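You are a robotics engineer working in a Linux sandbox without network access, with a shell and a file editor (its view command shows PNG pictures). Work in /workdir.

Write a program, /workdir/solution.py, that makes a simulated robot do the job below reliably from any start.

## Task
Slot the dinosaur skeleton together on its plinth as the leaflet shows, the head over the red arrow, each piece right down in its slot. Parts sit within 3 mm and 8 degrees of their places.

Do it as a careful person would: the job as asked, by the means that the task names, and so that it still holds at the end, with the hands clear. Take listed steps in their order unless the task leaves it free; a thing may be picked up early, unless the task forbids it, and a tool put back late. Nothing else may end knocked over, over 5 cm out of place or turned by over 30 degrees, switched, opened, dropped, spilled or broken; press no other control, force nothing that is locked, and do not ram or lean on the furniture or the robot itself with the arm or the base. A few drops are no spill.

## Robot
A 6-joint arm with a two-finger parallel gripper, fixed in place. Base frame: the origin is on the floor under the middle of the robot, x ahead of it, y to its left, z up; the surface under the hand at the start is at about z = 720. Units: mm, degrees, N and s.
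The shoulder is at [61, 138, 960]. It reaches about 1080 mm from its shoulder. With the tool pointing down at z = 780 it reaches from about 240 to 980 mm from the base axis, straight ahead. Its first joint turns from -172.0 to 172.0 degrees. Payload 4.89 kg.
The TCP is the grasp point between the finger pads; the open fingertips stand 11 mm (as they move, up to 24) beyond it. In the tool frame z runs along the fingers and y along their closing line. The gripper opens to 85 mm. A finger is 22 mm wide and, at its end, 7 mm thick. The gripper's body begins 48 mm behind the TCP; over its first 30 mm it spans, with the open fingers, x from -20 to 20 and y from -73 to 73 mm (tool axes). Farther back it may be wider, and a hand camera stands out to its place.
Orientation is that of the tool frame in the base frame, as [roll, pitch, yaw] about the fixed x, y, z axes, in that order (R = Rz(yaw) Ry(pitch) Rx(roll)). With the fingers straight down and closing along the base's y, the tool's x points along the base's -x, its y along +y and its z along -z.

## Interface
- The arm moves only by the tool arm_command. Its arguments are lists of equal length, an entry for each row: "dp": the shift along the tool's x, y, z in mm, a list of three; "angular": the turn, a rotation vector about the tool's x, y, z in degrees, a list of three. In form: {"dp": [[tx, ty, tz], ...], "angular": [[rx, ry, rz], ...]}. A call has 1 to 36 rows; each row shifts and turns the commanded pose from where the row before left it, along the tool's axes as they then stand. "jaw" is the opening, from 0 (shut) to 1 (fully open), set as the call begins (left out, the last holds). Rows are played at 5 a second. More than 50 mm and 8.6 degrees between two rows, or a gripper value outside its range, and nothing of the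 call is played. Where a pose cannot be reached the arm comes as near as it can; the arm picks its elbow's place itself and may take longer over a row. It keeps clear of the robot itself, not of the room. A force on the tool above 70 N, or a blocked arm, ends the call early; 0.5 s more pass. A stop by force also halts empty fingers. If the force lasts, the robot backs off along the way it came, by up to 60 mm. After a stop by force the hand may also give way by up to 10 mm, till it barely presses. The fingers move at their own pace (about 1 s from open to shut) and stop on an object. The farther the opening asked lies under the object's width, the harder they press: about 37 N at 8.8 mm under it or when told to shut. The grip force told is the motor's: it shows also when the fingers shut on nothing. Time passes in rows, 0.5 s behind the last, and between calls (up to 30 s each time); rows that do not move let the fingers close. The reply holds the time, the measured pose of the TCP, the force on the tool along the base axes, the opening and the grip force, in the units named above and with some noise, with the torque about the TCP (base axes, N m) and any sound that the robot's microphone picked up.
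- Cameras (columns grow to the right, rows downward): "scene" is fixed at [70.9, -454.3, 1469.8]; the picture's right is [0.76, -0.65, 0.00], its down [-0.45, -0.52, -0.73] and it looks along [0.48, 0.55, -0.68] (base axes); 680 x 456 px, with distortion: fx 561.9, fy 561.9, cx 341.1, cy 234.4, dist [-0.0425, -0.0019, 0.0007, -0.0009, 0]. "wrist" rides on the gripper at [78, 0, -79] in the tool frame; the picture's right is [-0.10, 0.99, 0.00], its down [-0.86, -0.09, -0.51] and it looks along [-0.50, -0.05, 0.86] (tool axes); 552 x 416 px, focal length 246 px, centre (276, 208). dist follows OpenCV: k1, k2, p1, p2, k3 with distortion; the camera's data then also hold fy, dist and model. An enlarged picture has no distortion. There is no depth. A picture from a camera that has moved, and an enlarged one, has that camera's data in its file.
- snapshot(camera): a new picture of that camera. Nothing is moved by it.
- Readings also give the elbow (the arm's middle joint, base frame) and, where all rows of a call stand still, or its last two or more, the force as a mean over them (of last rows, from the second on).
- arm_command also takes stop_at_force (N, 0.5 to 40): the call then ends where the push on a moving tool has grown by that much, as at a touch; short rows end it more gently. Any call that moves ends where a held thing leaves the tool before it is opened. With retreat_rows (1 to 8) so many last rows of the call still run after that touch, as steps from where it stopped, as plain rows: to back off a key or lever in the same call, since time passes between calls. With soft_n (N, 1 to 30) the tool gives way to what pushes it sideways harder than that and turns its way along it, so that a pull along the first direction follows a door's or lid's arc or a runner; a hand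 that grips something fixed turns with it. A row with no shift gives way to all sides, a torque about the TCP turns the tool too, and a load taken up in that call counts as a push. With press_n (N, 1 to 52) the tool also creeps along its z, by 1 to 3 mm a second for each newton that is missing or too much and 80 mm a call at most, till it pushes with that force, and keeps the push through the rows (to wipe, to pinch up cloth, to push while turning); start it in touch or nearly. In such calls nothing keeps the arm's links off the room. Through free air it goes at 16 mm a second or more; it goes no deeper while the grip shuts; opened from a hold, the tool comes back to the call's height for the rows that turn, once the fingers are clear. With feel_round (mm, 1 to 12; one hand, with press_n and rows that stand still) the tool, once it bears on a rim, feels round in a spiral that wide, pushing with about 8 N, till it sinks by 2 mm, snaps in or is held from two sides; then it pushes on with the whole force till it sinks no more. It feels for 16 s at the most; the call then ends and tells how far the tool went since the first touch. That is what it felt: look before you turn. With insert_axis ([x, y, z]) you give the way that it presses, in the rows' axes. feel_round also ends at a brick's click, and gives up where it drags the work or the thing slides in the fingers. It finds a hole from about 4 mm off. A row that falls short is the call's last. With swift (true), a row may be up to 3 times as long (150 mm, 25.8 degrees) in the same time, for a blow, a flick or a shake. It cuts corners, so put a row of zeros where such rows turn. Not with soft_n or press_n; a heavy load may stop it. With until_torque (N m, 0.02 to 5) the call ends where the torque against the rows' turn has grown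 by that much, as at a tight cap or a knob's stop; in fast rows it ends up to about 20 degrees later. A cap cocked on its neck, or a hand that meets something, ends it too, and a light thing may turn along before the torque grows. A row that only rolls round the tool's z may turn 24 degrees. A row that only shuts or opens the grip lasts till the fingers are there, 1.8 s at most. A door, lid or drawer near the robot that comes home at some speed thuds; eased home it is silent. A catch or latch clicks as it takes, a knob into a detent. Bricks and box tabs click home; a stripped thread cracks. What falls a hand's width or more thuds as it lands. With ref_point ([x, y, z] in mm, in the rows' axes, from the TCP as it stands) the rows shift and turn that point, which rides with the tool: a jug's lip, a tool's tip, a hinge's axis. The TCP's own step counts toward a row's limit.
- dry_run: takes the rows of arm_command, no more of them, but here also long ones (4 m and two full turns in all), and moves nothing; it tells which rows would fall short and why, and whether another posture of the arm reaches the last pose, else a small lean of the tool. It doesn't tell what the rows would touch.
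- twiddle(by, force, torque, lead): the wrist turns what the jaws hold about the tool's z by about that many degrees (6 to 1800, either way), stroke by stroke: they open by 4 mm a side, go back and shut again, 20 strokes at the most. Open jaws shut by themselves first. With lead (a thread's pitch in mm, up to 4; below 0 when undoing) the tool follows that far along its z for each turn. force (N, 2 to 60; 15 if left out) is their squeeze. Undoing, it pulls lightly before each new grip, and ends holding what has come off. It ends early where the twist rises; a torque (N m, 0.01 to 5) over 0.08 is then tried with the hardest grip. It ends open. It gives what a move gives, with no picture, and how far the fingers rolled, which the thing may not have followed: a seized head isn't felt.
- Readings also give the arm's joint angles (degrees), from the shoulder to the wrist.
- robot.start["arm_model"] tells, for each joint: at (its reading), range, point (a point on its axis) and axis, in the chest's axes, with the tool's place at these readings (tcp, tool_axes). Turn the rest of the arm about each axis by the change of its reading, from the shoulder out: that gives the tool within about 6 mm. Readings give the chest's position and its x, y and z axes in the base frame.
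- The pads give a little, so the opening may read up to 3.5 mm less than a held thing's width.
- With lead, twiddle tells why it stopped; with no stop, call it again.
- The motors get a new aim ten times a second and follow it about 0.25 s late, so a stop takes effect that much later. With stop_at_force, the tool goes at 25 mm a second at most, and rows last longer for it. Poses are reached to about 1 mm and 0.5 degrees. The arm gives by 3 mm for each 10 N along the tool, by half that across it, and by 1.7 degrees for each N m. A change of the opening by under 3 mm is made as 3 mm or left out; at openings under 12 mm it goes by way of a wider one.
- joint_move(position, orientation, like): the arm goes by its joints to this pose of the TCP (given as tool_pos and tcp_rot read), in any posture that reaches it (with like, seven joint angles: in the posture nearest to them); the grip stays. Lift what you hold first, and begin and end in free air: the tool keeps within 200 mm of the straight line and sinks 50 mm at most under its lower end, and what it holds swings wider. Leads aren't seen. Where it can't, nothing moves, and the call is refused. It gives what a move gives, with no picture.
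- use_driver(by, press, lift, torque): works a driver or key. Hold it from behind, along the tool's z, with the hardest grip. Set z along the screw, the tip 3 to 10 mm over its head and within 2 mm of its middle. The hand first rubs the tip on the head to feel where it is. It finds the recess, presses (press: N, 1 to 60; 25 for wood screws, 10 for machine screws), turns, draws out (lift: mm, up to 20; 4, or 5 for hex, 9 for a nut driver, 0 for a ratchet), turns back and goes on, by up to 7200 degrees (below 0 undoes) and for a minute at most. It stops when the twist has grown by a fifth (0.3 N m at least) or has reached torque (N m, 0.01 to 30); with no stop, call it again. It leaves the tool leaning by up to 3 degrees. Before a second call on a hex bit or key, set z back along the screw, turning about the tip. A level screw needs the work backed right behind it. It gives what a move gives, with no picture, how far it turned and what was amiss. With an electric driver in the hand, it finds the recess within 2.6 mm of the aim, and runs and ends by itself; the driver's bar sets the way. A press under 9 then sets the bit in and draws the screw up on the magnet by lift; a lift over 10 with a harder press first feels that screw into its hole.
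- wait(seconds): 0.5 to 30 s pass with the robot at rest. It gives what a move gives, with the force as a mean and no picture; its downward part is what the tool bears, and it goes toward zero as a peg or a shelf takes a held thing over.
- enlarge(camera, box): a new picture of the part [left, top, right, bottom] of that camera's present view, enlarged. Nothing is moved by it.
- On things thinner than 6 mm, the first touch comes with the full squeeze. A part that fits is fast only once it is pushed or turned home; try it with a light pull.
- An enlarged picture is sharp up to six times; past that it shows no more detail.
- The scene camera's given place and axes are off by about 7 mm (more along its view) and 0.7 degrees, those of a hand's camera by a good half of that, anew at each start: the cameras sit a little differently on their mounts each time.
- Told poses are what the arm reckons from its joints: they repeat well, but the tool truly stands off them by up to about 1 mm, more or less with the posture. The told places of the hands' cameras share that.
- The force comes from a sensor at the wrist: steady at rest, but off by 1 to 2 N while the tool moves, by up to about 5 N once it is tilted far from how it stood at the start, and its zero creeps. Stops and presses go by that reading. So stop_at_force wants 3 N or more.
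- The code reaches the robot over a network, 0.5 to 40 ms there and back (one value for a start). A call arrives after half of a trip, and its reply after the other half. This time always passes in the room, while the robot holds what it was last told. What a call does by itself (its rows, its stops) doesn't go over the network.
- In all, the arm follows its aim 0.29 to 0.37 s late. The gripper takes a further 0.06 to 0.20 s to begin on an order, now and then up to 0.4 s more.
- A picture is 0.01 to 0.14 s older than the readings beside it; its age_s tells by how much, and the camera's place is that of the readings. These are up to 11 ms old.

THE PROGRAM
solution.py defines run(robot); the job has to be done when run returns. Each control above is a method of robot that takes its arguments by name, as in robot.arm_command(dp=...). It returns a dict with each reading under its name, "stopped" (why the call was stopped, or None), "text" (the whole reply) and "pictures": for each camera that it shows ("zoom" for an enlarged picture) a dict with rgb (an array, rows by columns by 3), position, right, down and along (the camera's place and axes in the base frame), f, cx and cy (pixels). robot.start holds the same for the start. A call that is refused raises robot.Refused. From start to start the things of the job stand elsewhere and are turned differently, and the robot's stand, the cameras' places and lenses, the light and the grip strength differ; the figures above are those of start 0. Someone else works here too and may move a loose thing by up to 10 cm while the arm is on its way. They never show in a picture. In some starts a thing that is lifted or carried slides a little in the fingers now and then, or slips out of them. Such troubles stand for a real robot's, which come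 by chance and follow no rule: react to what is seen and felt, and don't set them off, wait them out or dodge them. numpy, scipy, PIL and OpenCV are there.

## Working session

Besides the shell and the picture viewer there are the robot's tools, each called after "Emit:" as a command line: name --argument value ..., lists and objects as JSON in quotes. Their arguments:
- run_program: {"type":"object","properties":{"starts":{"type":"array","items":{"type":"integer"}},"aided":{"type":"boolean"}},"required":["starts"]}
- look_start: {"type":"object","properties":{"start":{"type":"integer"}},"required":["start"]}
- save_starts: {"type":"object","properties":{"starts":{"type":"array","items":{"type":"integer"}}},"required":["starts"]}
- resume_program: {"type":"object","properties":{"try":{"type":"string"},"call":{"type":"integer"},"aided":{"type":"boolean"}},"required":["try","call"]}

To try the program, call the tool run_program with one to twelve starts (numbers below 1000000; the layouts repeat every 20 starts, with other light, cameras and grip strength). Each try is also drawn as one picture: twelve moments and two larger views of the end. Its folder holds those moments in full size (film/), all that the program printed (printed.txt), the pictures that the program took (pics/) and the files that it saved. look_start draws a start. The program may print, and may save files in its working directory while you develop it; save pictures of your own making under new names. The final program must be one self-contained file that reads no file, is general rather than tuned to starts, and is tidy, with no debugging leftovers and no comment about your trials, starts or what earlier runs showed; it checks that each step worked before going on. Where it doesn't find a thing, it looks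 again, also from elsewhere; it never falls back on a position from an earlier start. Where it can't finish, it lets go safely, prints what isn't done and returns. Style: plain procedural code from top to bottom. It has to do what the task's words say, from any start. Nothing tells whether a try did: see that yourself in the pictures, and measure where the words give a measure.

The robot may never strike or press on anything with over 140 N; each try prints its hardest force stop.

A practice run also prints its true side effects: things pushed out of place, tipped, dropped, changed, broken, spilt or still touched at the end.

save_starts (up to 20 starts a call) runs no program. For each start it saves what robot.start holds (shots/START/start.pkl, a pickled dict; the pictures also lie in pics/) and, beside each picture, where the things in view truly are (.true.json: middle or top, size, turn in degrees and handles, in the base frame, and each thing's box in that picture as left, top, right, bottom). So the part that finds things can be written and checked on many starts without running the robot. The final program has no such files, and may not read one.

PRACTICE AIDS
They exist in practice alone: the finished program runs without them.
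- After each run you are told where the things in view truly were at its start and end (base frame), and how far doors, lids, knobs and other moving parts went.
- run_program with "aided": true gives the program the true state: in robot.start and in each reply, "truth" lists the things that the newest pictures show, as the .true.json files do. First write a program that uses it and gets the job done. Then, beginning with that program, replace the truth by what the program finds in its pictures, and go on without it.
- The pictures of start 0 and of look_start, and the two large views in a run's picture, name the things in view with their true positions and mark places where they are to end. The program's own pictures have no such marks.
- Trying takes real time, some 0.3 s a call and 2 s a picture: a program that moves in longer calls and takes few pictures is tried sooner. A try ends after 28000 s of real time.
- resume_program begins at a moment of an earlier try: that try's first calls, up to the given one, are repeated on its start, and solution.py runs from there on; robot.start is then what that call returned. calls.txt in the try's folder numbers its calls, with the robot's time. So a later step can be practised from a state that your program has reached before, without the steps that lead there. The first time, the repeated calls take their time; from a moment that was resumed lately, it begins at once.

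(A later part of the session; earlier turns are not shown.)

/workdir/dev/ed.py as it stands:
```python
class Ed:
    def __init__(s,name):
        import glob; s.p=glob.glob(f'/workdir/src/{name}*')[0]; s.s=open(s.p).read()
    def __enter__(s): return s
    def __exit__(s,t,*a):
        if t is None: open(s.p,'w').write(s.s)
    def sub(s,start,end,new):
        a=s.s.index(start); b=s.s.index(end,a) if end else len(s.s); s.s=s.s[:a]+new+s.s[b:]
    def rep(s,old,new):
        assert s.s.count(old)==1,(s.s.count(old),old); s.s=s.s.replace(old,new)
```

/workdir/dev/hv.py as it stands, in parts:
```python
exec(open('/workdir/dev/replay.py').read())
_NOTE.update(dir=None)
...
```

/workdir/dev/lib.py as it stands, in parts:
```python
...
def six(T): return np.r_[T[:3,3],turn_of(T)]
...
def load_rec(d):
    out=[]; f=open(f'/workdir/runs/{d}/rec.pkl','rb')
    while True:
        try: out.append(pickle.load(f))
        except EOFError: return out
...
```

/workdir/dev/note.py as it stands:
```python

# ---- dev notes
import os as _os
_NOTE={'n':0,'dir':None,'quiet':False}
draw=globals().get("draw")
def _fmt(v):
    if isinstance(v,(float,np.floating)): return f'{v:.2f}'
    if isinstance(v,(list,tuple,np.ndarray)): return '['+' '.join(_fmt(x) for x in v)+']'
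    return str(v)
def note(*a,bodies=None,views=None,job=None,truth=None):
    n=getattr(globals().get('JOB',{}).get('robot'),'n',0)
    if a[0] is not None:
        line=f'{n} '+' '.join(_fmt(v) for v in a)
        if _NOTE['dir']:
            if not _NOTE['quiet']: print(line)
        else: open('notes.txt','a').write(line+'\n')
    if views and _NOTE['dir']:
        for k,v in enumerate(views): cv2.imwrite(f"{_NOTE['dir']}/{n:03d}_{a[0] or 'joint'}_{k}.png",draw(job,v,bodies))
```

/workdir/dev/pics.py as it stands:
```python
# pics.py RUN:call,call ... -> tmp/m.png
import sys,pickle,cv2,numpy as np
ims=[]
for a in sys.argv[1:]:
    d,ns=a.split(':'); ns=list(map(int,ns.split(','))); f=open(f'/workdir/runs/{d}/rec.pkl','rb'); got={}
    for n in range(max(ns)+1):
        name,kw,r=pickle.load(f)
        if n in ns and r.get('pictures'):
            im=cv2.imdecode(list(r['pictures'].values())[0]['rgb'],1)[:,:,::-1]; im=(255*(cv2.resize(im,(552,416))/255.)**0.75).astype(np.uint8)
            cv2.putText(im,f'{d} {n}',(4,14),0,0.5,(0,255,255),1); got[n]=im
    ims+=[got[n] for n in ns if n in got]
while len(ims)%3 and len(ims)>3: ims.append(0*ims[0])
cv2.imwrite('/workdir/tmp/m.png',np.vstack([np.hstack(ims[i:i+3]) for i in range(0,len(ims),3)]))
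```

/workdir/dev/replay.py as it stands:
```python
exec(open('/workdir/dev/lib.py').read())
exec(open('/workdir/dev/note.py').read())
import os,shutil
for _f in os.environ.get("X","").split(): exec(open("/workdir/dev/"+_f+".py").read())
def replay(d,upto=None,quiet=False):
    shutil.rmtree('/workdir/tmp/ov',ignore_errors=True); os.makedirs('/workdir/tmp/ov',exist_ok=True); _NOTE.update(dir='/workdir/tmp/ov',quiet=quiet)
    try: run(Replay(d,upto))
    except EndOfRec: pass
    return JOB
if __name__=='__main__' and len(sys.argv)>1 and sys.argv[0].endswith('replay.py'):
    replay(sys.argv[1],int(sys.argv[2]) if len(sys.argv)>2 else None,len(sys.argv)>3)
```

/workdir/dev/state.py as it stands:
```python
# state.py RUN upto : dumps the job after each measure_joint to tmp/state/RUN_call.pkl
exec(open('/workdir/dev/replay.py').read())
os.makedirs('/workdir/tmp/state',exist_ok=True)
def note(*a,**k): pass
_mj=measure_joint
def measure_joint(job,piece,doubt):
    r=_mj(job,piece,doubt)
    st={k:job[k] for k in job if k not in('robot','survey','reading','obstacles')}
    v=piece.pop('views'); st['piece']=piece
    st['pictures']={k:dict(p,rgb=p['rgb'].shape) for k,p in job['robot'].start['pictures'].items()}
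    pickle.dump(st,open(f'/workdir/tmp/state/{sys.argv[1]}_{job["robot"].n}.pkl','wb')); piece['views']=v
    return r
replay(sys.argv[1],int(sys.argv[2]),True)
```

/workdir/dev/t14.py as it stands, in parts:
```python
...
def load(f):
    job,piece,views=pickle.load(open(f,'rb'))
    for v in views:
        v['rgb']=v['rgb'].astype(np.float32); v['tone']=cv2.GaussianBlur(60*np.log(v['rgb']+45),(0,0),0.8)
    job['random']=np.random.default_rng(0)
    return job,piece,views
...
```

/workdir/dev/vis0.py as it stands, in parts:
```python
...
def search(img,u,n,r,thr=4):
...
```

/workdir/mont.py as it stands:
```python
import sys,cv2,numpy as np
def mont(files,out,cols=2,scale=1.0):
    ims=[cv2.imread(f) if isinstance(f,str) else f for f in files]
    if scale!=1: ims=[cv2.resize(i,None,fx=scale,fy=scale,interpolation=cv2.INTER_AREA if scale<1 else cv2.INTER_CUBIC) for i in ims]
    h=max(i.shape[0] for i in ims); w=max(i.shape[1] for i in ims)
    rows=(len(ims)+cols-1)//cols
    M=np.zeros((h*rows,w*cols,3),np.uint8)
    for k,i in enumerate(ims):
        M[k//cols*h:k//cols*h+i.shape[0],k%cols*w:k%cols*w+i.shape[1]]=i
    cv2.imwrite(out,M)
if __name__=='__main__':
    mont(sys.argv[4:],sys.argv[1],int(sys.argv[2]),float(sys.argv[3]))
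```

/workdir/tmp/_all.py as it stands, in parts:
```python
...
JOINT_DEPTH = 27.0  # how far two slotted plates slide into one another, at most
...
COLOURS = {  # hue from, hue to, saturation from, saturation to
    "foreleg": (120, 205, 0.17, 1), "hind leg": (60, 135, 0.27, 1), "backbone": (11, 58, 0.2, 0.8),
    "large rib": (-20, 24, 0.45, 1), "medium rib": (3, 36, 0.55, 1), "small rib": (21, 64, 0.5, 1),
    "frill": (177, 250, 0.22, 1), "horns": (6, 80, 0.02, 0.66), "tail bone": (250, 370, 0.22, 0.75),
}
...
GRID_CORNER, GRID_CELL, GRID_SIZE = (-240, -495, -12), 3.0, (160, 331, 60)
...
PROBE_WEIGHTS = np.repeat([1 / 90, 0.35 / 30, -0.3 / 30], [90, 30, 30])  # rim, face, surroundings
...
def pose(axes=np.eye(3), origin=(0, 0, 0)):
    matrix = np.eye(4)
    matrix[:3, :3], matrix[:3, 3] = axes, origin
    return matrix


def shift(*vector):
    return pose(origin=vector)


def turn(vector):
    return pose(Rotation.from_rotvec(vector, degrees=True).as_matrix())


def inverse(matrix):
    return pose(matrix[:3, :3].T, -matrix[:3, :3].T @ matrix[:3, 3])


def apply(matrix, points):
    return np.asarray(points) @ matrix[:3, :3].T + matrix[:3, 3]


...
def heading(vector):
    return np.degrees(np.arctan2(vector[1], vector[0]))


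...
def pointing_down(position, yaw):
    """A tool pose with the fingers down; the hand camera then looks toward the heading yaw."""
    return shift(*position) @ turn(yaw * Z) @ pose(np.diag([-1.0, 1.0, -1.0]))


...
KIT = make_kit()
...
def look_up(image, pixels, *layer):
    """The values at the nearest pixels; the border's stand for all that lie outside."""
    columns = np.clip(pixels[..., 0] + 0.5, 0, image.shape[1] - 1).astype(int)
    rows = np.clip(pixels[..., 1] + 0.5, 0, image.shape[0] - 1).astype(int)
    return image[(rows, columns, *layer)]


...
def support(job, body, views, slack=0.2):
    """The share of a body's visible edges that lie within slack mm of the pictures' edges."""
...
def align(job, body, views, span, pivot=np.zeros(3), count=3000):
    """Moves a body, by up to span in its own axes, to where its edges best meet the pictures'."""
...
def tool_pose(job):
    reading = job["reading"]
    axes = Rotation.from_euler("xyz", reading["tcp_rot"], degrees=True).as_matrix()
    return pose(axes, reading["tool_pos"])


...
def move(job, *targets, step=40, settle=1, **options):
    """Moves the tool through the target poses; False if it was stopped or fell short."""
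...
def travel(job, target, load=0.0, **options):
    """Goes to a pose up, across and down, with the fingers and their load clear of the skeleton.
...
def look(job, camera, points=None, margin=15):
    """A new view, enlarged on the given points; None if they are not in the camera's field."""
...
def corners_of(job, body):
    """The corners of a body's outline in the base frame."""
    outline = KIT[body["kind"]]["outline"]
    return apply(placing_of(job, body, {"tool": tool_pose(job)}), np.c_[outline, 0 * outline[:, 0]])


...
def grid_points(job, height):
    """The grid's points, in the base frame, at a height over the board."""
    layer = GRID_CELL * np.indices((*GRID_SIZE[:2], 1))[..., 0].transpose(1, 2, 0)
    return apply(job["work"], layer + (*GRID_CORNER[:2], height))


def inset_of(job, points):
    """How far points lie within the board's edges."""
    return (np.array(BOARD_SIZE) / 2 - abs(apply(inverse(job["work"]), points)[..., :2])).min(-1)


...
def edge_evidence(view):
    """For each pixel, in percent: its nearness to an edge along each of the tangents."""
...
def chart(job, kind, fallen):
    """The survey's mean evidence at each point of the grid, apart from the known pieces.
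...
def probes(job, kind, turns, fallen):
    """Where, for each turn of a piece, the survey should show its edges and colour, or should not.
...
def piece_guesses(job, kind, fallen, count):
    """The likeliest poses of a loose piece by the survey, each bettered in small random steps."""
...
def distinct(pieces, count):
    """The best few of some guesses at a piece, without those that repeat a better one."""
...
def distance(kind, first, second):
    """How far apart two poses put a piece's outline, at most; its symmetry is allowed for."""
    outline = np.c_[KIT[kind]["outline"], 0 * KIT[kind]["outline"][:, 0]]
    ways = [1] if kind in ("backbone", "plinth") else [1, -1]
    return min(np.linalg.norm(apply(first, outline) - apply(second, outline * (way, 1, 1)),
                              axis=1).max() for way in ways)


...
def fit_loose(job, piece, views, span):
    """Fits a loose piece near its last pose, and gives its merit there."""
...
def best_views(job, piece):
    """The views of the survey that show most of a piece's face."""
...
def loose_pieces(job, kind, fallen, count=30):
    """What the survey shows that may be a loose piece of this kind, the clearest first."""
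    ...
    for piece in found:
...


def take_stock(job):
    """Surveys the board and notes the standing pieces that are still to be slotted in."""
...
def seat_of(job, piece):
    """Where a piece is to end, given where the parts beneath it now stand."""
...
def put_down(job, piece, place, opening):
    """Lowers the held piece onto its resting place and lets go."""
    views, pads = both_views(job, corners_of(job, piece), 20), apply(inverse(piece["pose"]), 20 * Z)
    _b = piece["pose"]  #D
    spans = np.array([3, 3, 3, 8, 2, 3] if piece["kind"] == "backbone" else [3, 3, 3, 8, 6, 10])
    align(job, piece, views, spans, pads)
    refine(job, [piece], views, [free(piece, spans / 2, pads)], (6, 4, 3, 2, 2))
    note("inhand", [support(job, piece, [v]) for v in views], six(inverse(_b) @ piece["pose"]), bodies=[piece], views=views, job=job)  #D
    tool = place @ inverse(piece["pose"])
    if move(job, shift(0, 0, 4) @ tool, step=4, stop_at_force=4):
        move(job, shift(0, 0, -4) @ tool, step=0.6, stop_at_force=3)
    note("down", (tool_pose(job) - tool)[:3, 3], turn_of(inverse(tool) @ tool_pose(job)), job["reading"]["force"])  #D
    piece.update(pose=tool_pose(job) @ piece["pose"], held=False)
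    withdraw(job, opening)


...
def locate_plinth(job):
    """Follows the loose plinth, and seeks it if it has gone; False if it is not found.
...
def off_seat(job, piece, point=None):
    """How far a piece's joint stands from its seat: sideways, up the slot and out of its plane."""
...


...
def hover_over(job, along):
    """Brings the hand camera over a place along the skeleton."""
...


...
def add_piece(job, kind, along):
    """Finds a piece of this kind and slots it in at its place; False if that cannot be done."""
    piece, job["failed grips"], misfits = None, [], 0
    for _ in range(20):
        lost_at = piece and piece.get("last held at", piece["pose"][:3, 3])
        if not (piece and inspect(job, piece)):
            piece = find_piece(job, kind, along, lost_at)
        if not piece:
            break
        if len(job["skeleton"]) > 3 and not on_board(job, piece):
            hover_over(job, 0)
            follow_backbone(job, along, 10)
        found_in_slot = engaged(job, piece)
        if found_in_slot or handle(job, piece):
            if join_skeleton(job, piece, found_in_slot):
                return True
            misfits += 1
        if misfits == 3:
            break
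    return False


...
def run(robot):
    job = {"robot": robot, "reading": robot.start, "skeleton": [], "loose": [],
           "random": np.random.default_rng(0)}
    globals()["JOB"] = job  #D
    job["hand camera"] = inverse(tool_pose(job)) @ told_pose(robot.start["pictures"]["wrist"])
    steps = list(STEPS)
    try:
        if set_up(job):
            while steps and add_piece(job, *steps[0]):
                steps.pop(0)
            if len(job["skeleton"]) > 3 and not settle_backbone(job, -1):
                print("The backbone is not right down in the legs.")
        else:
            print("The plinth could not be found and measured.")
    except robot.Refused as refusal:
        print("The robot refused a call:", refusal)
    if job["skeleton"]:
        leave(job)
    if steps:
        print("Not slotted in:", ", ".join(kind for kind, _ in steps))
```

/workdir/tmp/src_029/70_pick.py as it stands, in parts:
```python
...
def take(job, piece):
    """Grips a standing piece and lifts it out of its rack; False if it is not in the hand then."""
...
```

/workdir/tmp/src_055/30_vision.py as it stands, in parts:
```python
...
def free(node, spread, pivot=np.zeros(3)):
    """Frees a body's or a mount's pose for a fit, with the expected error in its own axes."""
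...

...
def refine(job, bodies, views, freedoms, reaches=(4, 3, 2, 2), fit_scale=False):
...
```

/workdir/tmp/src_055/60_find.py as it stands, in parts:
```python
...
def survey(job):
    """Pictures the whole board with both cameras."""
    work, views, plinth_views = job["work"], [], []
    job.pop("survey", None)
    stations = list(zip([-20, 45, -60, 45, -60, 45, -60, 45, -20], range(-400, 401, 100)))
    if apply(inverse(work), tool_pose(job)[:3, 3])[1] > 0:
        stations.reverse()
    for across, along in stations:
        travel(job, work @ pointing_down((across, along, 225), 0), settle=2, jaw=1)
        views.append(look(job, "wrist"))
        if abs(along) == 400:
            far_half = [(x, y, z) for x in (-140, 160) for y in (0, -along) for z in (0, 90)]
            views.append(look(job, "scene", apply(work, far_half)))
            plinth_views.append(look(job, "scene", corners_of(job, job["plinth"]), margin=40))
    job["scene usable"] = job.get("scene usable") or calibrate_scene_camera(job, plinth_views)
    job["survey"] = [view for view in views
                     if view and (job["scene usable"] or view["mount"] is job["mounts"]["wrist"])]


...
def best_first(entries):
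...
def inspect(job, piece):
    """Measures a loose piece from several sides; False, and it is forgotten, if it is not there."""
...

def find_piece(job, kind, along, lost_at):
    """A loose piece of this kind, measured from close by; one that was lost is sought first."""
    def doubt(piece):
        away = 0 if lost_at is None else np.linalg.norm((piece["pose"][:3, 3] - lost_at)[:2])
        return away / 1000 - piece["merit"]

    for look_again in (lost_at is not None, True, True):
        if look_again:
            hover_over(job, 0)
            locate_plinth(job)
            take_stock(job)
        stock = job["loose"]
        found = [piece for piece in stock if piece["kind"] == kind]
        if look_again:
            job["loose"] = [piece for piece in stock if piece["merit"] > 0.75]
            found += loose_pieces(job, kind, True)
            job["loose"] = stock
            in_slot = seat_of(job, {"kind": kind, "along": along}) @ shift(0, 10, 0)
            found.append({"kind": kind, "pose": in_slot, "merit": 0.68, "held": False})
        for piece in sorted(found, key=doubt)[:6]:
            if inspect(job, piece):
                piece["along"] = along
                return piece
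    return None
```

View /workdir/tmp/m.png

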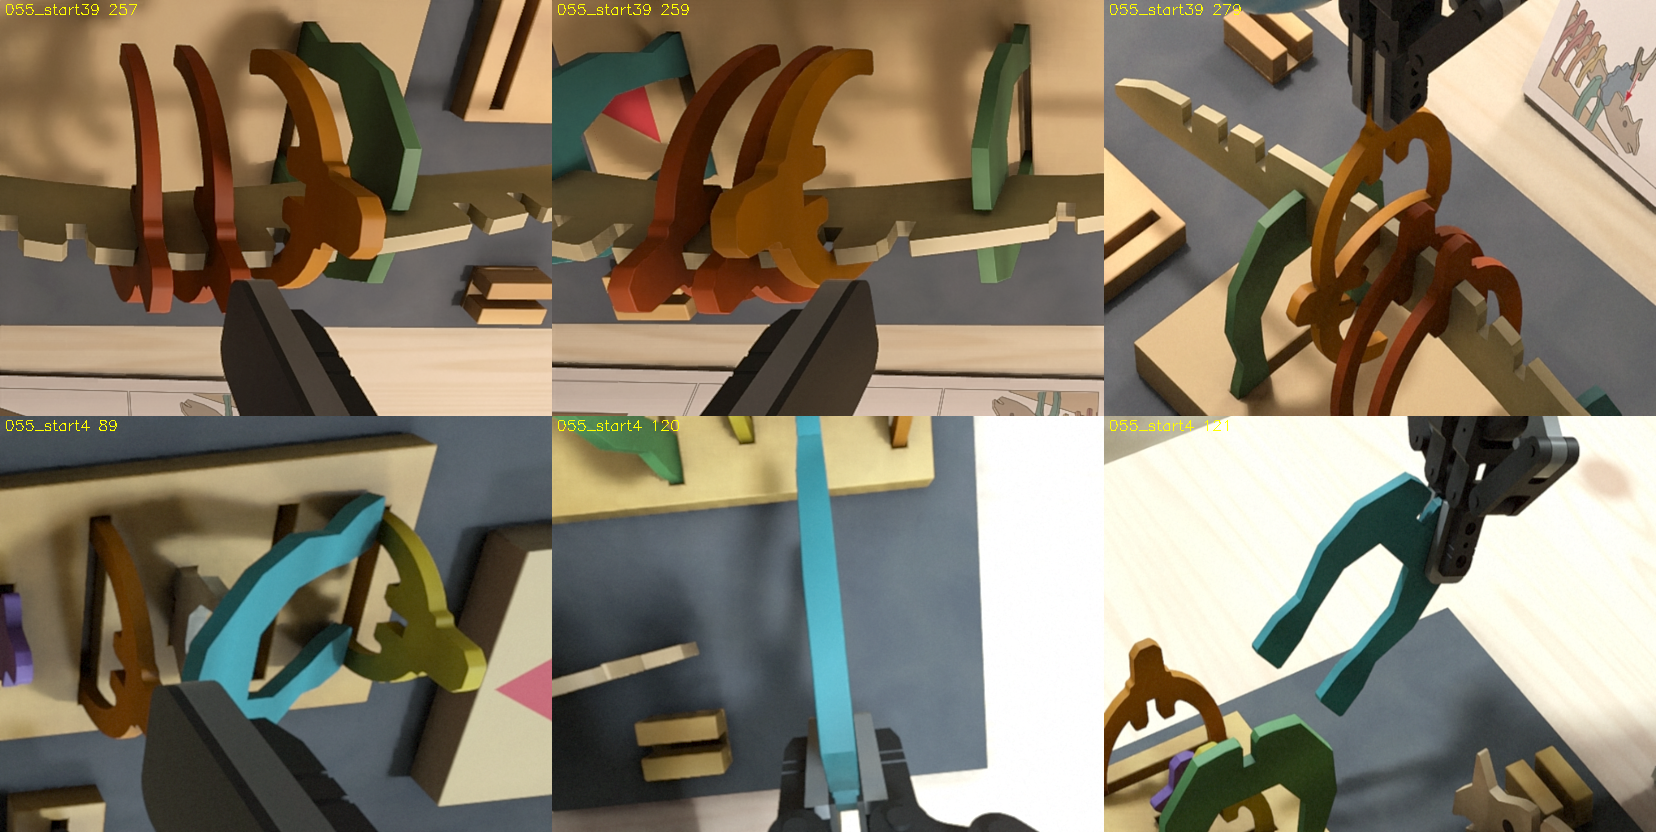

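```bash
cd /workdir && awk '$1>=1180 && $1<=1236' runs/055_start11/notes.txt | grep -v push | cut -c1-140; grep -v "plinth\|route\|seen\|joint\|  bb\|push" runs/055_start6/notes.txt | cut -c1-130 | awk '/DONE/{c++} c==3' | head -40;  python3 dev/pics.py 055_start11:1207,1208,1233
```

```text
1182     bb [0.50 0.08 -0.20] [0.50 0.48 0.63] [0.90 0.43]
1187 plinth [0.91 0.93] [0.18 0.26 -0.09 0.08]
1189     bb [-0.15 0.19 -0.12] [-0.15 1.05 0.45] [0.82 0.82]
1189 BACK [-0.15 0.19 -0.12] [-0.15 1.05 0.45] 0.27
1192 CHECK frill [0.28 -0.83 -0.53] [-0.09 -0.10 -0.11] [0.87 0.49]
1192 DONE
1196 inspect horns 0.84 0.95 [-49.81 -244.01 2.80 -1.05 -126.87 -126.56]
1196 plan 0.00 True 5.97 22.00 lean 0.00 1.41 yaw 0.54 0.51 [-13.19 -134.73 185.55]
1197 route [354.79 349.32 349.45 243.68 243.71]
1200 seen 0.92 0.32
1201   touch False [0.05 -0.07 0.50 -0.30 0.30 -0.46] [-1.00 1.70 -1.00]
1202 grip 5.50 39.60 [-0.70 1.80 -0.80] [0.05 -0.07 0.50 -0.30 0.30 -0.46]
1203   up 5.50 [0.40 -0.60 0.10] False
1204 lift 5.50 [-13.04 -134.92 185.89] 
1206 plinth [0.91 0.46] [0.10 -0.44 -0.03 -0.01]
1208 joint horns [0.41 0.19] [13.66 0.84 0.20 -0.07 -0.01 10.72]
1208 joint backbone [0.88 0.50] [0.21 -0.05 -0.06 -0.27 0.02 0.07]
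1211 plinth [0.88 0.48] [0.16 -0.19 0.09 -0.02]
1213 joint horns [0.47 0.12] [22.32 5.26 -0.03 0.15 0.01 18.53]
1213 joint backbone [0.86 0.42] [0.20 0.02 -0.17 -0.22 -0.04 0.06]
1216 plinth [0.89 0.44] [-0.41 0.30 -0.04 0.02]
1218 joint horns [0.36 0.18] [22.77 14.54 0.09 0.01 -0.00 32.37]
1218 joint backbone [0.89 0.49] [0.27 0.02 -0.20 -0.25 -0.03 0.09]
1221 plinth [0.92 0.47] [0.36 -0.12 -0.09 0.00]
1223 joint horns [0.32 0.14] [36.09 0.41 -0.17 0.14 0.05 41.30]
1223 joint backbone [0.87 0.50] [0.19 -0.02 -0.11 -0.23 -0.03 0.04]
1224 route [1622.01 1642.57 1642.56 317.88 317.88]
1227 inhand [0.69 0.89] [0.78 0.18 -0.47 0.82 -0.81 0.30]
1229 down [-0.31 0.01 0.19] [0.02 0.14 0.11] [-0.40 1.90 -0.50]
1234 plinth [0.92 0.93] [-0.36 0.53 0.05 -0.00]
1236     bb [-0.06 0.15 -0.10] [-0.06 0.97 0.46] [0.81 0.82]
1236 BACK [-0.06 0.15 -0.10] [-0.06 0.97 0.46] 0.24
588 DONE
592 inspect large rib 0.89 0.97 [-47.01 -338.74 3.40 89.90 0.06 0.04]
592 plan 0.00 True 5.97 22.00 lean 0.00 0.37 yaw 0.56 0.64 [0.70 10.18 199.84]
597   touch False [0.42 0.11 -0.10 0.10 0.00 0.06] [0.00 0.40 -0.20]
598 grip 5.60 38.90 [0.40 0.60 -0.20] [0.42 0.11 -0.10 0.10 0.00 0.06]
599   up 5.60 [0.10 0.40 -1.20] False
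600 DROP large rib 27 35 [-104.94 10.49 141.92]
603 lift 0.00 [-61.59 10.03 302.06] 
607 inspect large rib 0.89 0.44 [-20.15 -321.75 67.54 34.58 -83.49 112.21]
632 stock 11 [la89 la61 me81 me56 sm85 sm78 fr85 ho88 ta84 ta78 ta77]
636 inspect large rib 0.89 0.98 [-45.54 178.98 3.72 -0.01 -119.27 -134.72]
636 plan 0.00 True 5.97 22.00 lean 0.00 0.33 yaw 0.54 0.65 [0.49 10.15 199.78]
641   touch False [0.04 -0.33 -0.14 0.10 0.20 0.14] [0.20 0.50 0.30]
642 grip 6.30 39.10 [0.60 4.70 -0.10] [0.22 1.57 -0.44 -0.60 -0.20 0.24]
643   up 5.60 [0.20 0.10 -0.90] False
644 lift 5.60 [0.71 10.28 199.86] 
650   enter [1.02 14.75 -0.02] [-0.84 4.19 -0.13] -0.25 
664 CHECK large rib [-0.01 0.13 -0.39] [-0.55 0.11 -0.33] [0.94 0.92]
```

View /workdir/tmp/m.png

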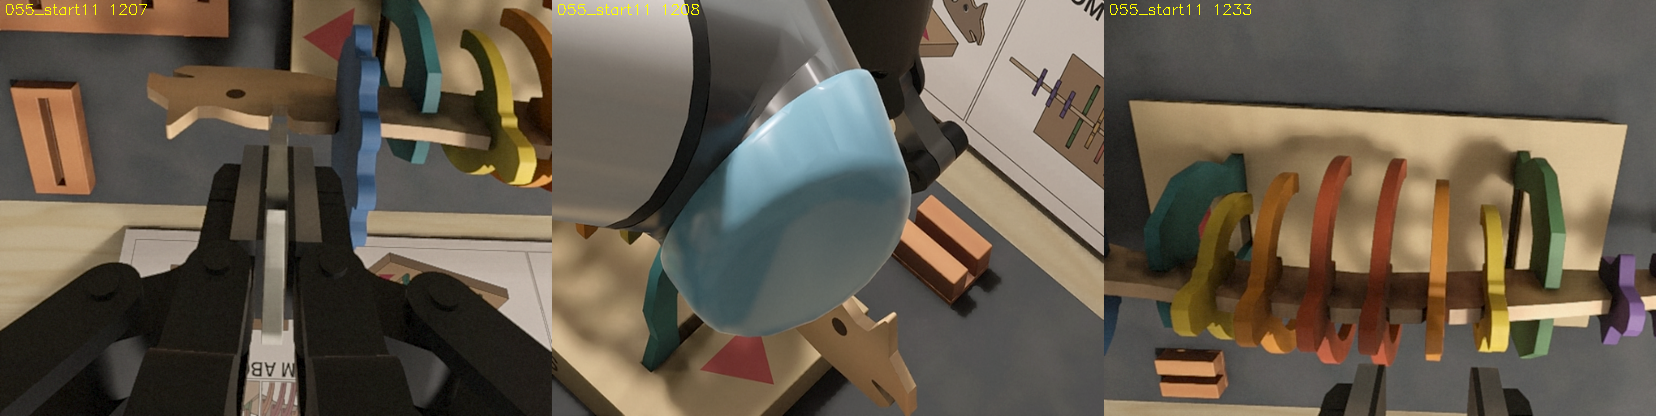

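```bash
cd /workdir && python3 - <<'E'
import glob,re,collections
H=collections.Counter()
for d in sorted(glob.glob('runs/04[0-6]*')+glob.glob('runs/05[45]*')):
    try: L=open(d+'/notes.txt').read().split('\n')
    except: continue
    last=None; out=[]
    for l in L:
        m=re.match(r'(\d+) joint ([a-z ]+) \[(\S+) (\S+)\] \[(.*)\]',l)
        if m and m[1]!=last:
            last=m[1]; H[int(float(m[4])*10)]+=1
            v=m[5].split()
            if float(m[4])<0.62: out.append(f'{m[1]}{m[2][:2]} {m[3]},{m[4]}[{v[0]} {v[1]} {v[5]}]')
    if out: print(d[5:],' | '.join(out[:7]))
print(sorted(H.items()))
E
```

```text
046_start30 56fo 0.79,0.25[-7.66 1.15 -1.82]
046_start33 192ba 0.76,0.58[-1.32 5.79 1.50]
055_start11 56fo 0.88,0.56[0.06 0.02 -0.10] | 167ba 0.92,0.53[0.83 0.97 -0.27] | 364me 0.41,0.29[-7.64 0.42 -2.55] | 1154fr 0.81,0.32[0.35 -0.11 -0.53] | 1208ho 0.41,0.19[13.66 0.84 10.72] | 1213ho 0.47,0.12[22.32 5.26 18.53] | 1218ho 0.36,0.18[22.77 14.54 32.37]
055_start39 116ba 0.86,0.58[0.54 0.81 -0.07] | 286me 0.64,0.28[-7.95 12.14 -15.74] | 291me 0.74,0.48[-1.57 22.11 -11.12] | 423me 0.83,0.61[-4.38 -0.46 -3.45] | 736me 0.85,0.51[-0.41 0.62 2.03] | 741me 0.75,0.41[1.39 -2.06 9.32] | 746me 0.72,0.44[3.59 -3.82 15.37]
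[(1, 9), (2, 6), (3, 1), (4, 5), (5, 6), (6, 9), (7, 19), (8, 81), (9, 222)]
```

```bash
cd /workdir && python3 - <<'E'
import sys; sys.path.insert(0,'dev')
from ed import Ed
with Ed('80') as e:
    e.rep('''def measure_joint(''','''def hold_up(job, piece, bearing):
    """A scene view of the held piece, raised and leant away so that the arm does not hide it."""
    hover, eye = tool_pose(job), job["robot"].start["pictures"]["scene"]["position"]
    axis = apply(turn((heading(hover[:3, 3] - eye) + bearing) * Z), Y)
    raised = shift(0, 0, 90) @ hover
    move(job, raised, pose((turn(28 * axis) @ hover)[:3, :3], raised[:3, 3]), settle=2)
    view = look(job, "scene", corners_of(job, piece), 20)
    move(job, raised, hover, step=20, settle=2)
    return view


def measure_joint(''')
    e.rep('''    align(job, piece, views[-1:], doubt * np.array([5, 5, 0, 0, 0, 8]), pads, 3000 * doubt)
''','''    hovering, slide = off_seat(job, piece)[1] > JOINT_DEPTH, doubt * np.array([5, 5, 0, 0, 0, 8])
    align(job, piece, views[-1:], slide, pads, 3000 * doubt)
    note("  joint sup", piece["kind"], support(job, piece, views[1:], 0.7))  #D
    if hovering and views[1:] and support(job, piece, views[1:], 0.7) < 0.5:
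        piece["pose"] = before[0]
        views[1] = hold_up(job, piece, 60 * (doubt % 3 - 1)) or views[1]
        note("HOLDUP")  #D
        align(job, piece, views[1:], slide, pads, 3000 * doubt)
''')
E
(SRC=tmp/src_055 X=x3 python3 dev/state.py 055_start11 1209 > tmp/a.txt 2>&1 &  python3 dev/replay.py 054_start30 2>&1 | grep "joint sup\|DIVERGED" | tr '\n' ' '; python3 dev/replay.py 054_start36 2>&1 | grep "joint sup\|DIVERGED" | tr '\n' ' '; )
```

```text
56   joint sup foreleg 0.98 88   joint sup hind leg 0.98 119   joint sup backbone 0.93 166   joint sup large rib 0.98 198   joint sup large rib 0.98 230   joint sup medium rib 0.97 261   joint sup medium rib 0.97 292   joint sup small rib 0.95 323   joint sup small rib 0.97 355   joint sup tail bone 0.92 406   joint sup tail bone 0.91 463   joint sup tail bone 0.91 578   joint sup frill 0.97 629   joint sup horns 0.93 56   joint sup foreleg 0.97 97   joint sup hind leg 0.96 130   joint sup backbone 0.74 175   joint sup large rib 0.97 206   joint sup large rib 0.96 238   joint sup medium rib 0.97 269   joint sup medium rib 0.97 300   joint sup small rib 0.97 331   joint sup small rib 0.97 373   joint sup tail bone 0.93 439   joint sup tail bone 0.93 508   joint sup tail bone 0.94 613   joint sup frill 0.94 667   joint sup horns 0.95 
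```

```bash
cd /workdir && sed -i 's/views\[1:\], 0.7) < 0.5:/views[1:], 0.7) < 0.55:/' src/80_place.py && cat dev/ev.py | head -30; python3 dev/ev.py 055_start4 110 130 foreleg | cut -c1-170; cat tmp/a.txt; ls tmp/state | grep 055
```

```text
# merged timeline: key notes and true movements of the plinth, board and leaflet
exec(open('/workdir/dev/lib.py').read())
import re
d=sys.argv[1]; lo=int(sys.argv[2]) if len(sys.argv)>2 else 0; hi=int(sys.argv[3]) if len(sys.argv)>3 else 10**6
pat=sys.argv[4] if len(sys.argv)>4 else 'DROP|inspect|plan|grip |lift|SHORT|down|CHECK|touch|inhand'
rec=load_rec(d); out=[]; last={}
for n,(name,kw,r) in enumerate(rec):
    t=r.get('truth') or []; t=t['things'] if isinstance(t,dict) else t
    for o in t:
        if any(k in o['name'] for k in('plinth','work board','leaflet')):
            c=np.array(o['centre']); k=o['name'].split()[-1]
            if k=='board' and c[2]<650: continue
            if k in last and np.linalg.norm(c-last[k])>3: out.append((n-.5,f"{n} ** {k} moved {c-last[k]} {name} {r.get('tool_pos')} {r.get('tcp_rot')}")); last[k]=c
            last.setdefault(k,c)
prev=None
for l in open(f'/workdir/runs/{d}/notes.txt'):
    if re.search(pat,l):
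        l=re.sub(r'(\d\d)\.\d\d',r'\1',l.rstrip())[:150]
        if ' plan ' in l and prev and ' plan ' in prev: out.pop(); l+=' +'
        out.append((int(l.split()[0]),l)); prev=l
for n,l in sorted(out,key=lambda e:e[0]):
    if lo<=n<=hi: print(l)
129 inspect foreleg 0.85 0.33 [28 294 109 26 116 -89]
055_start11_129.pkl
055_start11_136.pkl
055_start11_167.pkl
055_start11_227.pkl
055_start11_258.pkl
055_start11_334.pkl
055_start11_364.pkl
055_start11_369.pkl
055_start11_454.pkl
055_start11_56.pkl
```

```bash
cd /workdir && python3 - <<'E'
exec(open('/workdir/dev/lib.py').read())
rec=load_rec('055_start4')
for n,(name,kw,r) in enumerate(rec):
    if 113<=n<=130 or (r.get('stopped') and 'above' in r['stopped']):
        t=r.get('truth') or []; t=t['things'] if isinstance(t,dict) else t
        print(n,name,r.get('tool_pos'),r.get('tcp_rot'),r.get('opening'),r.get('force'),(r.get('stopped') or '')[:70],[(o['centre'],o.get('tilt')) for o in t if 'foreleg' in o['name']])
E
cat > dev/t25.py <<'E'
exec(open('/workdir/dev/replay.py').read())
def note(*a,**k): pass
_fr=fit_rolled
def fit_rolled(job,piece):
    if job['robot'].n==259:
        pickle.dump(({k:job[k] for k in job if k not in('robot',)},piece),open('/workdir/tmp/s39.pkl','wb')); sys.exit()
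    return _fr(job,piece)
replay('055_start39',260,True)
E
SRC=tmp/src_055 X=x3 python3 dev/t25.py; ls -la tmp/s39.pkl
```

```text
113 arm_command [669.3, -273.2, 786.1] [124.6, -11.5, -159.0] 23.8 [1.4, -0.7, -1.0] stopped in row 13: the force on the tool changed by as much as was ask [([629.0, -246.0, 773.0], 50)]
114 arm_command [669.9, -273.7, 787.2] [124.6, -11.5, -159.0] 23.8 [1.1, -0.1, -1.1]  [([629.0, -247.0, 772.0], 51)]
115 arm_command [669.8, -275.4, 788.0] [124.4, -11.5, -159.2] 19.1 [1.0, -0.5, -1.8] stopped in row 1: the force on the tool passed its limit at 70 N (the  [([628.0, -251.0, 777.0], 56)]
116 arm_command [671.9, -275.4, 793.4] [124.2, -11.3, -159.3] 9.8 [5.1, 0.2, 12.6]  [([630.0, -244.0, 777.0], 64)]
117 arm_command [669.9, -275.1, 808.6] [124.6, -11.4, -159.2] 5.9 [0.9, 0.1, -1.6]  [([628.0, -247.0, 786.0], 55)]
118 arm_command [750.2, 305.9, 832.0] [-179.7, -20.2, -176.0] 5.9 [-0.4, -0.9, -1.4]  [([701.0, 303.0, 816.0], 51)]
119 arm_command [750.3, 305.7, 832.3] [-179.7, -20.1, -176.0] 5.9 [-0.4, -0.6, -1.4]  [([701.0, 303.0, 817.0], 51)]
120 enlarge None None None None  [([701.0, 303.0, 817.0], 51)]
121 enlarge None None None None  [([701.0, 303.0, 817.0], 51)]
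122 arm_command [756.5, 304.7, 818.3] [178.1, -10.6, -175.9] 5.5 [0.0, 0.1, -0.3]  [([710.0, 303.0, 795.0], 41)]
123 arm_command [758.7, 304.6, 810.5] [178.4, -10.2, -175.5] 5.5 [-0.6, -0.2, -0.1]  [([713.0, 302.0, 787.0], 41)]
124 arm_command [758.7, 304.6, 810.5] [178.4, -10.2, -175.5] 24.2 [0.0, 0.0, -0.5]  [([920.0, 319.0, 757.0], 107)]
125 arm_command [766.9, 305.2, 855.2] [178.4, -10.2, -175.5] 24.2 [-0.6, -0.1, -0.8]  [([932.0, 320.0, 754.0], 97)]
126 arm_command [680.9, 383.6, 924.5] [180.0, -0.1, -176.2] 85.0 [0.2, -0.4, -0.2]  [([932.0, 320.0, 754.0], 97)]
127 enlarge None None None None  [([932.0, 320.0, 754.0], 97)]
128 arm_command [694.2, 215.2, 925.3] [180.0, -0.2, -176.2] 85.0 [-0.7, 0.2, -0.4]  [([932.0, 320.0, 754.0], 97)]
129 enlarge None None None None  [([932.0, 320.0, 754.0], 97)]
130 arm_command [666.3, -14.0, 925.7] [-179.9, 0.3, -176.2] 85.0 [-0.1, 0.1, -0.1]  [([932.0, 320.0, 754.0], 97)]
-rw-r--r-- 1 agent agent 128106546 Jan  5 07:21 tmp/s39.pkl
```

```bash
cd /workdir && cat > dev/t26.py <<'E'
exec(open('/workdir/dev/replay.py').read())
def note(*a,**k): pass
job,piece=pickle.load(open('/workdir/tmp/s39.pkl','rb'))
seat=seat_of(job,{'kind':'medium rib','along':-31.8})
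for side,h in((0,10),(0,22),(10,22),(-10,22),(0,30),(15,18),(-15,18)):
    p=dict(piece,pose=seat@shift(side,h,0)); t=time.time(); m=fit_rolled(job,p)
    print(side,h,'%.2f'%m,six(inverse(seat)@p['pose']),'%.0fs'%(time.time()-t))
    if m>.8: good=p
print('survey merit',fit_loose(job,dict(good),best_views(job,good),5))
ev=chart(job,'medium rib',True); P=inverse(job['work'])@good['pose']; off,ch=probes(job,'medium rib',P[None,:3,:3],True); o=(P[:3,3]-GRID_CORNER)/GRID_CELL
val=ev.take((np.round(off+o).astype(int)@ev.strides[:3])+ch,mode='wrap')[0]; print(val[:90].mean(),val[90:120].mean(),val[120:].mean(),val@PROBE_WEIGHTS)
g=piece_guesses(job,'medium rib',True,30); print([(round(q['merit'],2),round(distance('medium rib',q['pose'],good['pose']))) for q in g])
E
python3 dev/t26.py
```

```text
0 10 0.48 [-14.81  16.69  -0.46  -0.93  -4.18   0.09] 6s
0 22 0.51 [-17.24  24.12   1.07   0.57  -3.04  -2.22] 6s
10 22 0.43 [  -0.1   100.57    0.05    1.21    1.03 -179.6 ] 5s
-10 22 0.95 [-13.04  19.74  -0.52   0.48  -0.44  14.81] 1s
0 30 0.51 [-16.54  23.08   0.7    0.85  -2.68   1.05] 6s
15 18 0.45 [-28.6   40.7   11.97  -4.08  -3.84 -54.14] 4s
-15 18 0.95 [-13.04  19.73  -0.51   0.47  -0.45  14.82] 1s
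survey merit 0.7534062988608443
36.21111111111111 53.166666666666664 19.333333333333332 49.01944444444444
[(np.float64(0.68), 381), (np.float64(0.67), 416), (np.float64(0.66), 410), (np.float64(0.65), 396), (np.float64(0.64), 258), (np.float64(0.64), 293), (np.float64(0.63), 441), (np.float64(0.63), 361), (np.float64(0.63), 300), (np.float64(0.63), 416), (np.float64(0.63), 325), (np.float64(0.63), 427), (np.float64(0.63), 407), (np.float64(0.63), 392), (np.float64(0.62), 324), (np.float64(0.62), 380), (np.float64(0.62), 442), (np.float64(0.62), 348), (np.float64(0.62), 307), (np.float64(0.61), 288), (np.float64(0.61), 334), (np.float64(0.61), 294), (np.float64(0.61), 337), (np.float64(0.61), 314), (np.float64(0.61), 282), (np.float64(0.61), 393), (np.float64(0.61), 373), (np.float64(0.61), 263), (np.float64(0.61), 325), (np.float64(0.61), 374)]
```

```bash
cd /workdir && python3 - <<'E'
import sys; sys.path.insert(0,'dev')
from ed import Ed
with Ed('60') as e:
    e.rep('''def chart(job, kind, fallen):
    """The survey's mean evidence at each point of the grid, apart from the known pieces.
''','''def chart(job, kind, area):
    """The survey's mean evidence at the grid's points over an area, apart from the known pieces.
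''')
    e.rep("    Only a fallen piece is looked for off the board.\n","")
    e.rep('''    if not fallen:
        evidence[inset_of(job, points) < 0] = 0
''','')
    e.rep("GRID_CORNER[2] + level * GRID_CELL), 0, 0","GRID_CORNER[2] + level * GRID_CELL)[area], 0, 0")
    e.rep("np.dstack([look_up(edge_evidence(view), pixels), coloured])","np.c_[look_up(edge_evidence(view), pixels), coloured]")
    e.rep("evidence[:, :, level] = total","evidence[area, level] = total")
    e.rep("def piece_guesses(job, kind, fallen, count):","def piece_guesses(job, kind, area, fallen):")
    e.rep("chart(job, kind, fallen), job","chart(job, kind, area), job")
    e.rep("for place, score in zip(places, scores)], count)","for place, score in zip(places, scores)], 30 if fallen else 10)")
    e.sub("def loose_pieces(","def take_stock(",'''def loose_pieces(job, kind, area, fallen):
    """What the survey shows in an area that may be a loose piece of this kind, clearest first."""
    found = piece_guesses(job, kind, area, fallen)
    for piece in found:
        piece["merit"] = (piece["merit"] + fit_loose(job, piece, best_views(job, piece), 5)) / 2
    return distinct([piece for piece in found if piece["merit"] > 0.5], len(found))


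''')
    e.rep('''    for kind in COLOURS:
        if kind in wanted:
            job["loose"] += loose_pieces(job, kind, False, wanted.count(kind))
''','''    board = inset_of(job, grid_points(job, 0)) > 0
    for kind in COLOURS:
        if kind in wanted:
            job["loose"] += loose_pieces(job, kind, board, False)[:wanted.count(kind)]
''')
E
cat > dev/t26.py <<'E'
exec(open('/workdir/dev/replay.py').read())
def note(*a,**k): pass
job,piece=pickle.load(open('/workdir/tmp/s39.pkl','rb'))
seat=seat_of(job,{'kind':'medium rib','along':-31.8})
good=dict(piece,pose=seat@shift(-15,18,0)); fit_rolled(job,good)
job['loose']=[p for p in job['loose'] if p['merit']>.75]
for R in(80,140):
    area=np.linalg.norm((grid_points(job,0)-seat[:3,3])[...,:2],axis=2)<R; t=time.time()
    g=piece_guesses(job,'medium rib',area,True); print(R,' '.join('%.2f/%.2f:%.0f'%(q['merit'],fit_loose(job,q,best_views(job,q),5),distance('medium rib',q['pose'],good['pose'])) for q in g),time.time()-t)
for side,h in((0,10),(-13,19),(13,19),(-10,25),(-18,15)):
    q=dict(piece,pose=seat@shift(side,h,0)); print(side,h,fit_loose(job,q,best_views(job,q),8),distance('medium rib',q['pose'],good['pose']))
E
python3 dev/t26.py; ls tmp/state | grep 055_start11_1...\\.
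```

```text
80 0.55/0.76:0 0.51/0.75:0 0.50/0.82:1 0.49/0.20:169 0.49/0.18:172 0.49/0.43:156 0.48/0.49:9 0.48/0.38:165 0.48/0.14:173 0.47/0.20:143 0.46/0.36:166 0.46/0.18:193 0.46/0.35:173 0.45/0.33:106 0.45/0.24:160 0.45/0.25:90 0.45/0.24:173 0.44/0.18:158 0.44/0.14:166 0.44/0.68:2 0.44/0.17:140 0.44/0.29:161 0.44/0.43:104 0.44/0.35:164 0.43/0.20:178 0.43/0.27:176 0.43/0.23:150 0.43/0.35:168 0.43/0.26:160 0.43/0.36:177 12.554656982421875
140 0.56/0.23:209 0.56/0.31:150 0.56/0.25:148 0.56/0.22:143 0.56/0.20:145 0.56/0.76:0 0.55/0.22:169 0.55/0.39:151 0.55/0.33:173 0.54/0.29:175 0.53/0.27:160 0.52/0.28:175 0.52/0.24:171 0.52/0.31:162 0.52/0.24:157 0.51/0.36:191 0.51/0.30:169 0.51/0.37:158 0.51/0.28:148 0.51/0.25:163 0.51/0.27:145 0.51/0.53:13 0.51/0.22:191 0.50/0.25:189 0.50/0.25:179 0.50/0.76:0 0.50/0.23:156 0.49/0.33:174 0.49/0.19:169 0.49/0.20:146 14.205150842666626
0 10 0.4354132457580733 25.290629906285197
-13 19 0.7589903953540317 0.2977321327480274
13 19 0.3220016317650259 41.86151767485838
-10 25 0.5352622061482821 14.380168121410975
-18 15 0.7591681574239715 0.28326964660285275
```

```bash
cd /workdir && python3 - <<'E'
import sys; sys.path.insert(0,'dev')
from ed import Ed
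s=open('src/60_find.py').read()
s=s[:s.index('def find_piece(')]+'''def search(job, kind, along):
    """Surveys anew for a piece, standing or fallen, in widening rings round where it was lost."""
    hover_over(job, 0)
    locate_plinth(job)
    take_stock(job)
    seat = seat_of(job, {"kind": kind, "along": along})
    in_slot = {"kind": kind, "pose": seat @ shift(0, 10, 0), "merit": 0.62, "held": False}
    centre = job["lost at"].get(kind, seat[:3, 3])
    away = np.linalg.norm((grid_points(job, 0) - centre)[..., :2], axis=2)
    for near, far in ((0, 110), (110, 210), (210, 380), (380, 2000)):
        stock = job["loose"]
        job["loose"] = [piece for piece in stock if piece["merit"] > 0.75]
        found = loose_pieces(job, kind, (near - 90 < away) & (away < far + span), True)
        job["loose"] = stock
        found += [piece for piece in stock + [in_slot] if piece["kind"] == kind
                  and near <= np.linalg.norm((piece["pose"][:3, 3] - centre)[:2]) < far]
        for piece in distinct(found, 3):
            if inspect(job, piece):
                return piece
    return None


def find_piece(job, kind, along, lost):
    """A loose piece of this kind, measured from close by; one that was lost is sought first."""
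    for piece in job["loose"][:]:
        if piece["kind"] == kind and not lost and inspect(job, piece):
            return piece
    return search(job, kind, along) or search(job, kind, along) or search(job, kind, along)
'''
s=s.replace('''    for near, far in ((0, 110), (110, 210), (210, 380), (380, 2000)):
''','''    radius = np.linalg.norm(KIT[kind]["high"] - KIT[kind]["low"]) / 2
    for near, far in ((0, 60), (60, 160), (160, 330), (330, 2000)):
''').replace("(near - 90 < away) & (away < far + span)","(near - radius < away) & (away < far + radius)")
open('src/60_find.py','w').write(s)
with Ed('60') as e:
    e.rep('''        travel(job, work @ pointing_down((across, along, 225), 0), settle=2, jaw=1)
''','''        station = (across, along, 225) + job["random"].uniform(-15, 15, 3) * (1, 1, 0)
        travel(job, work @ pointing_down(station, 0), settle=2, jaw=1)
''')
    e.rep("Pictures the whole board with both cameras.","Pictures the whole board with both cameras, from somewhat other places each time.")
with Ed('90') as e:
    e.rep('''        lost_at = piece and piece.get("last held at", piece["pose"][:3, 3])
        if not (piece and inspect(job, piece)):
            piece = find_piece(job, kind, along, lost_at)
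        if not piece:
            break
''','''        last_place = piece and piece.get("last held at", piece["pose"][:3, 3])
        if not piece:
            piece = find_piece(job, kind, along, job["loose"])
        elif not inspect(job, piece):
            job["lost at"][kind] = last_place
            piece = find_piece(job, kind, along, [])
        if not piece:
            break
        piece["along"] = along
''')
    e.rep('''"skeleton": [], "loose": [],
''','''"skeleton": [], "loose": [], "lost at": {},
''')
with Ed('60') as e:
    e.rep('''def find_piece(job, kind, along, lost):
    """A loose piece of this kind, measured from close by; one that was lost is sought first."""
    for piece in job["loose"][:]:
        if piece["kind"] == kind and not lost and inspect(job, piece):
''','''def find_piece(job, kind, along, known):
    """A loose piece of this kind, measured from close by: a known one, or else one searched for."""
    for piece in known:
        if piece["kind"] == kind and inspect(job, piece):
''')
with Ed('70') as e:
    e.rep('''    _b = piece["pose"]  #D
    spans = np.array([3, 3, 3, 8, 2, 3] if piece["kind"] == "backbone" else [3, 3, 3, 8, 6, 10])
    align(job, piece, views, spans, pads)
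    refine(job, [piece], views, [free(piece, spans / 2, pads)], (6, 4, 3, 2, 2))
''','''    _b = piece["pose"]  #D
    spans = np.array([3, 3, 3, 8, 2, 3] if piece["kind"] == "backbone" else [3, 3, 3, 8, 6, 10])
    fits = []
    for doubt in (1, 5):
        fit = dict(piece)
        align(job, fit, views, spans * (doubt, doubt, 1, 1, 1, doubt), pads, 3000 * doubt)
        refine(job, [fit], views, [free(fit, spans / 2, pads)], (6, 4, 3, 2, 2))
        fits.append((support(job, fit, views) - doubt / 30, fit["pose"]))
    piece["pose"] = best_first(fits)[0][1]
''')
E
grep -n "def unhidden" -A14 src/30_vision.py | grep -n "other is not"; sed -n 1380,1436p runs/055_start11/calls.txt | grep enlarge | tr '\n' ' '; python3 dev/pics.py 055_start11:1378,1384,1432; ls tmp/state | grep 055_start11_1...\\.
```

```text
8:85-                       if other is not body and not other["kind"] == body["kind"] == "plinth"]
1380 2423.3 s enlarge 1382 2432.5 s enlarge 1384 2435.6 s enlarge 1388 2448.0 s enlarge 1393 2458.9 s enlarge 1395 2461.4 s enlarge 1397 2470.5 s enlarge 1399 2473.6 s enlarge 1405 2501.3 s enlarge 1410 2510.7 s enlarge 1412 2513.2 s enlarge 1414 2522.3 s enlarge 1416 2525.3 s enlarge 1425 2564.5 s enlarge 1427 2566.9 s enlarge 1429 2569.7 s enlarge 1431 2572.7 s enlarge 055_start11_1014.pkl
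```

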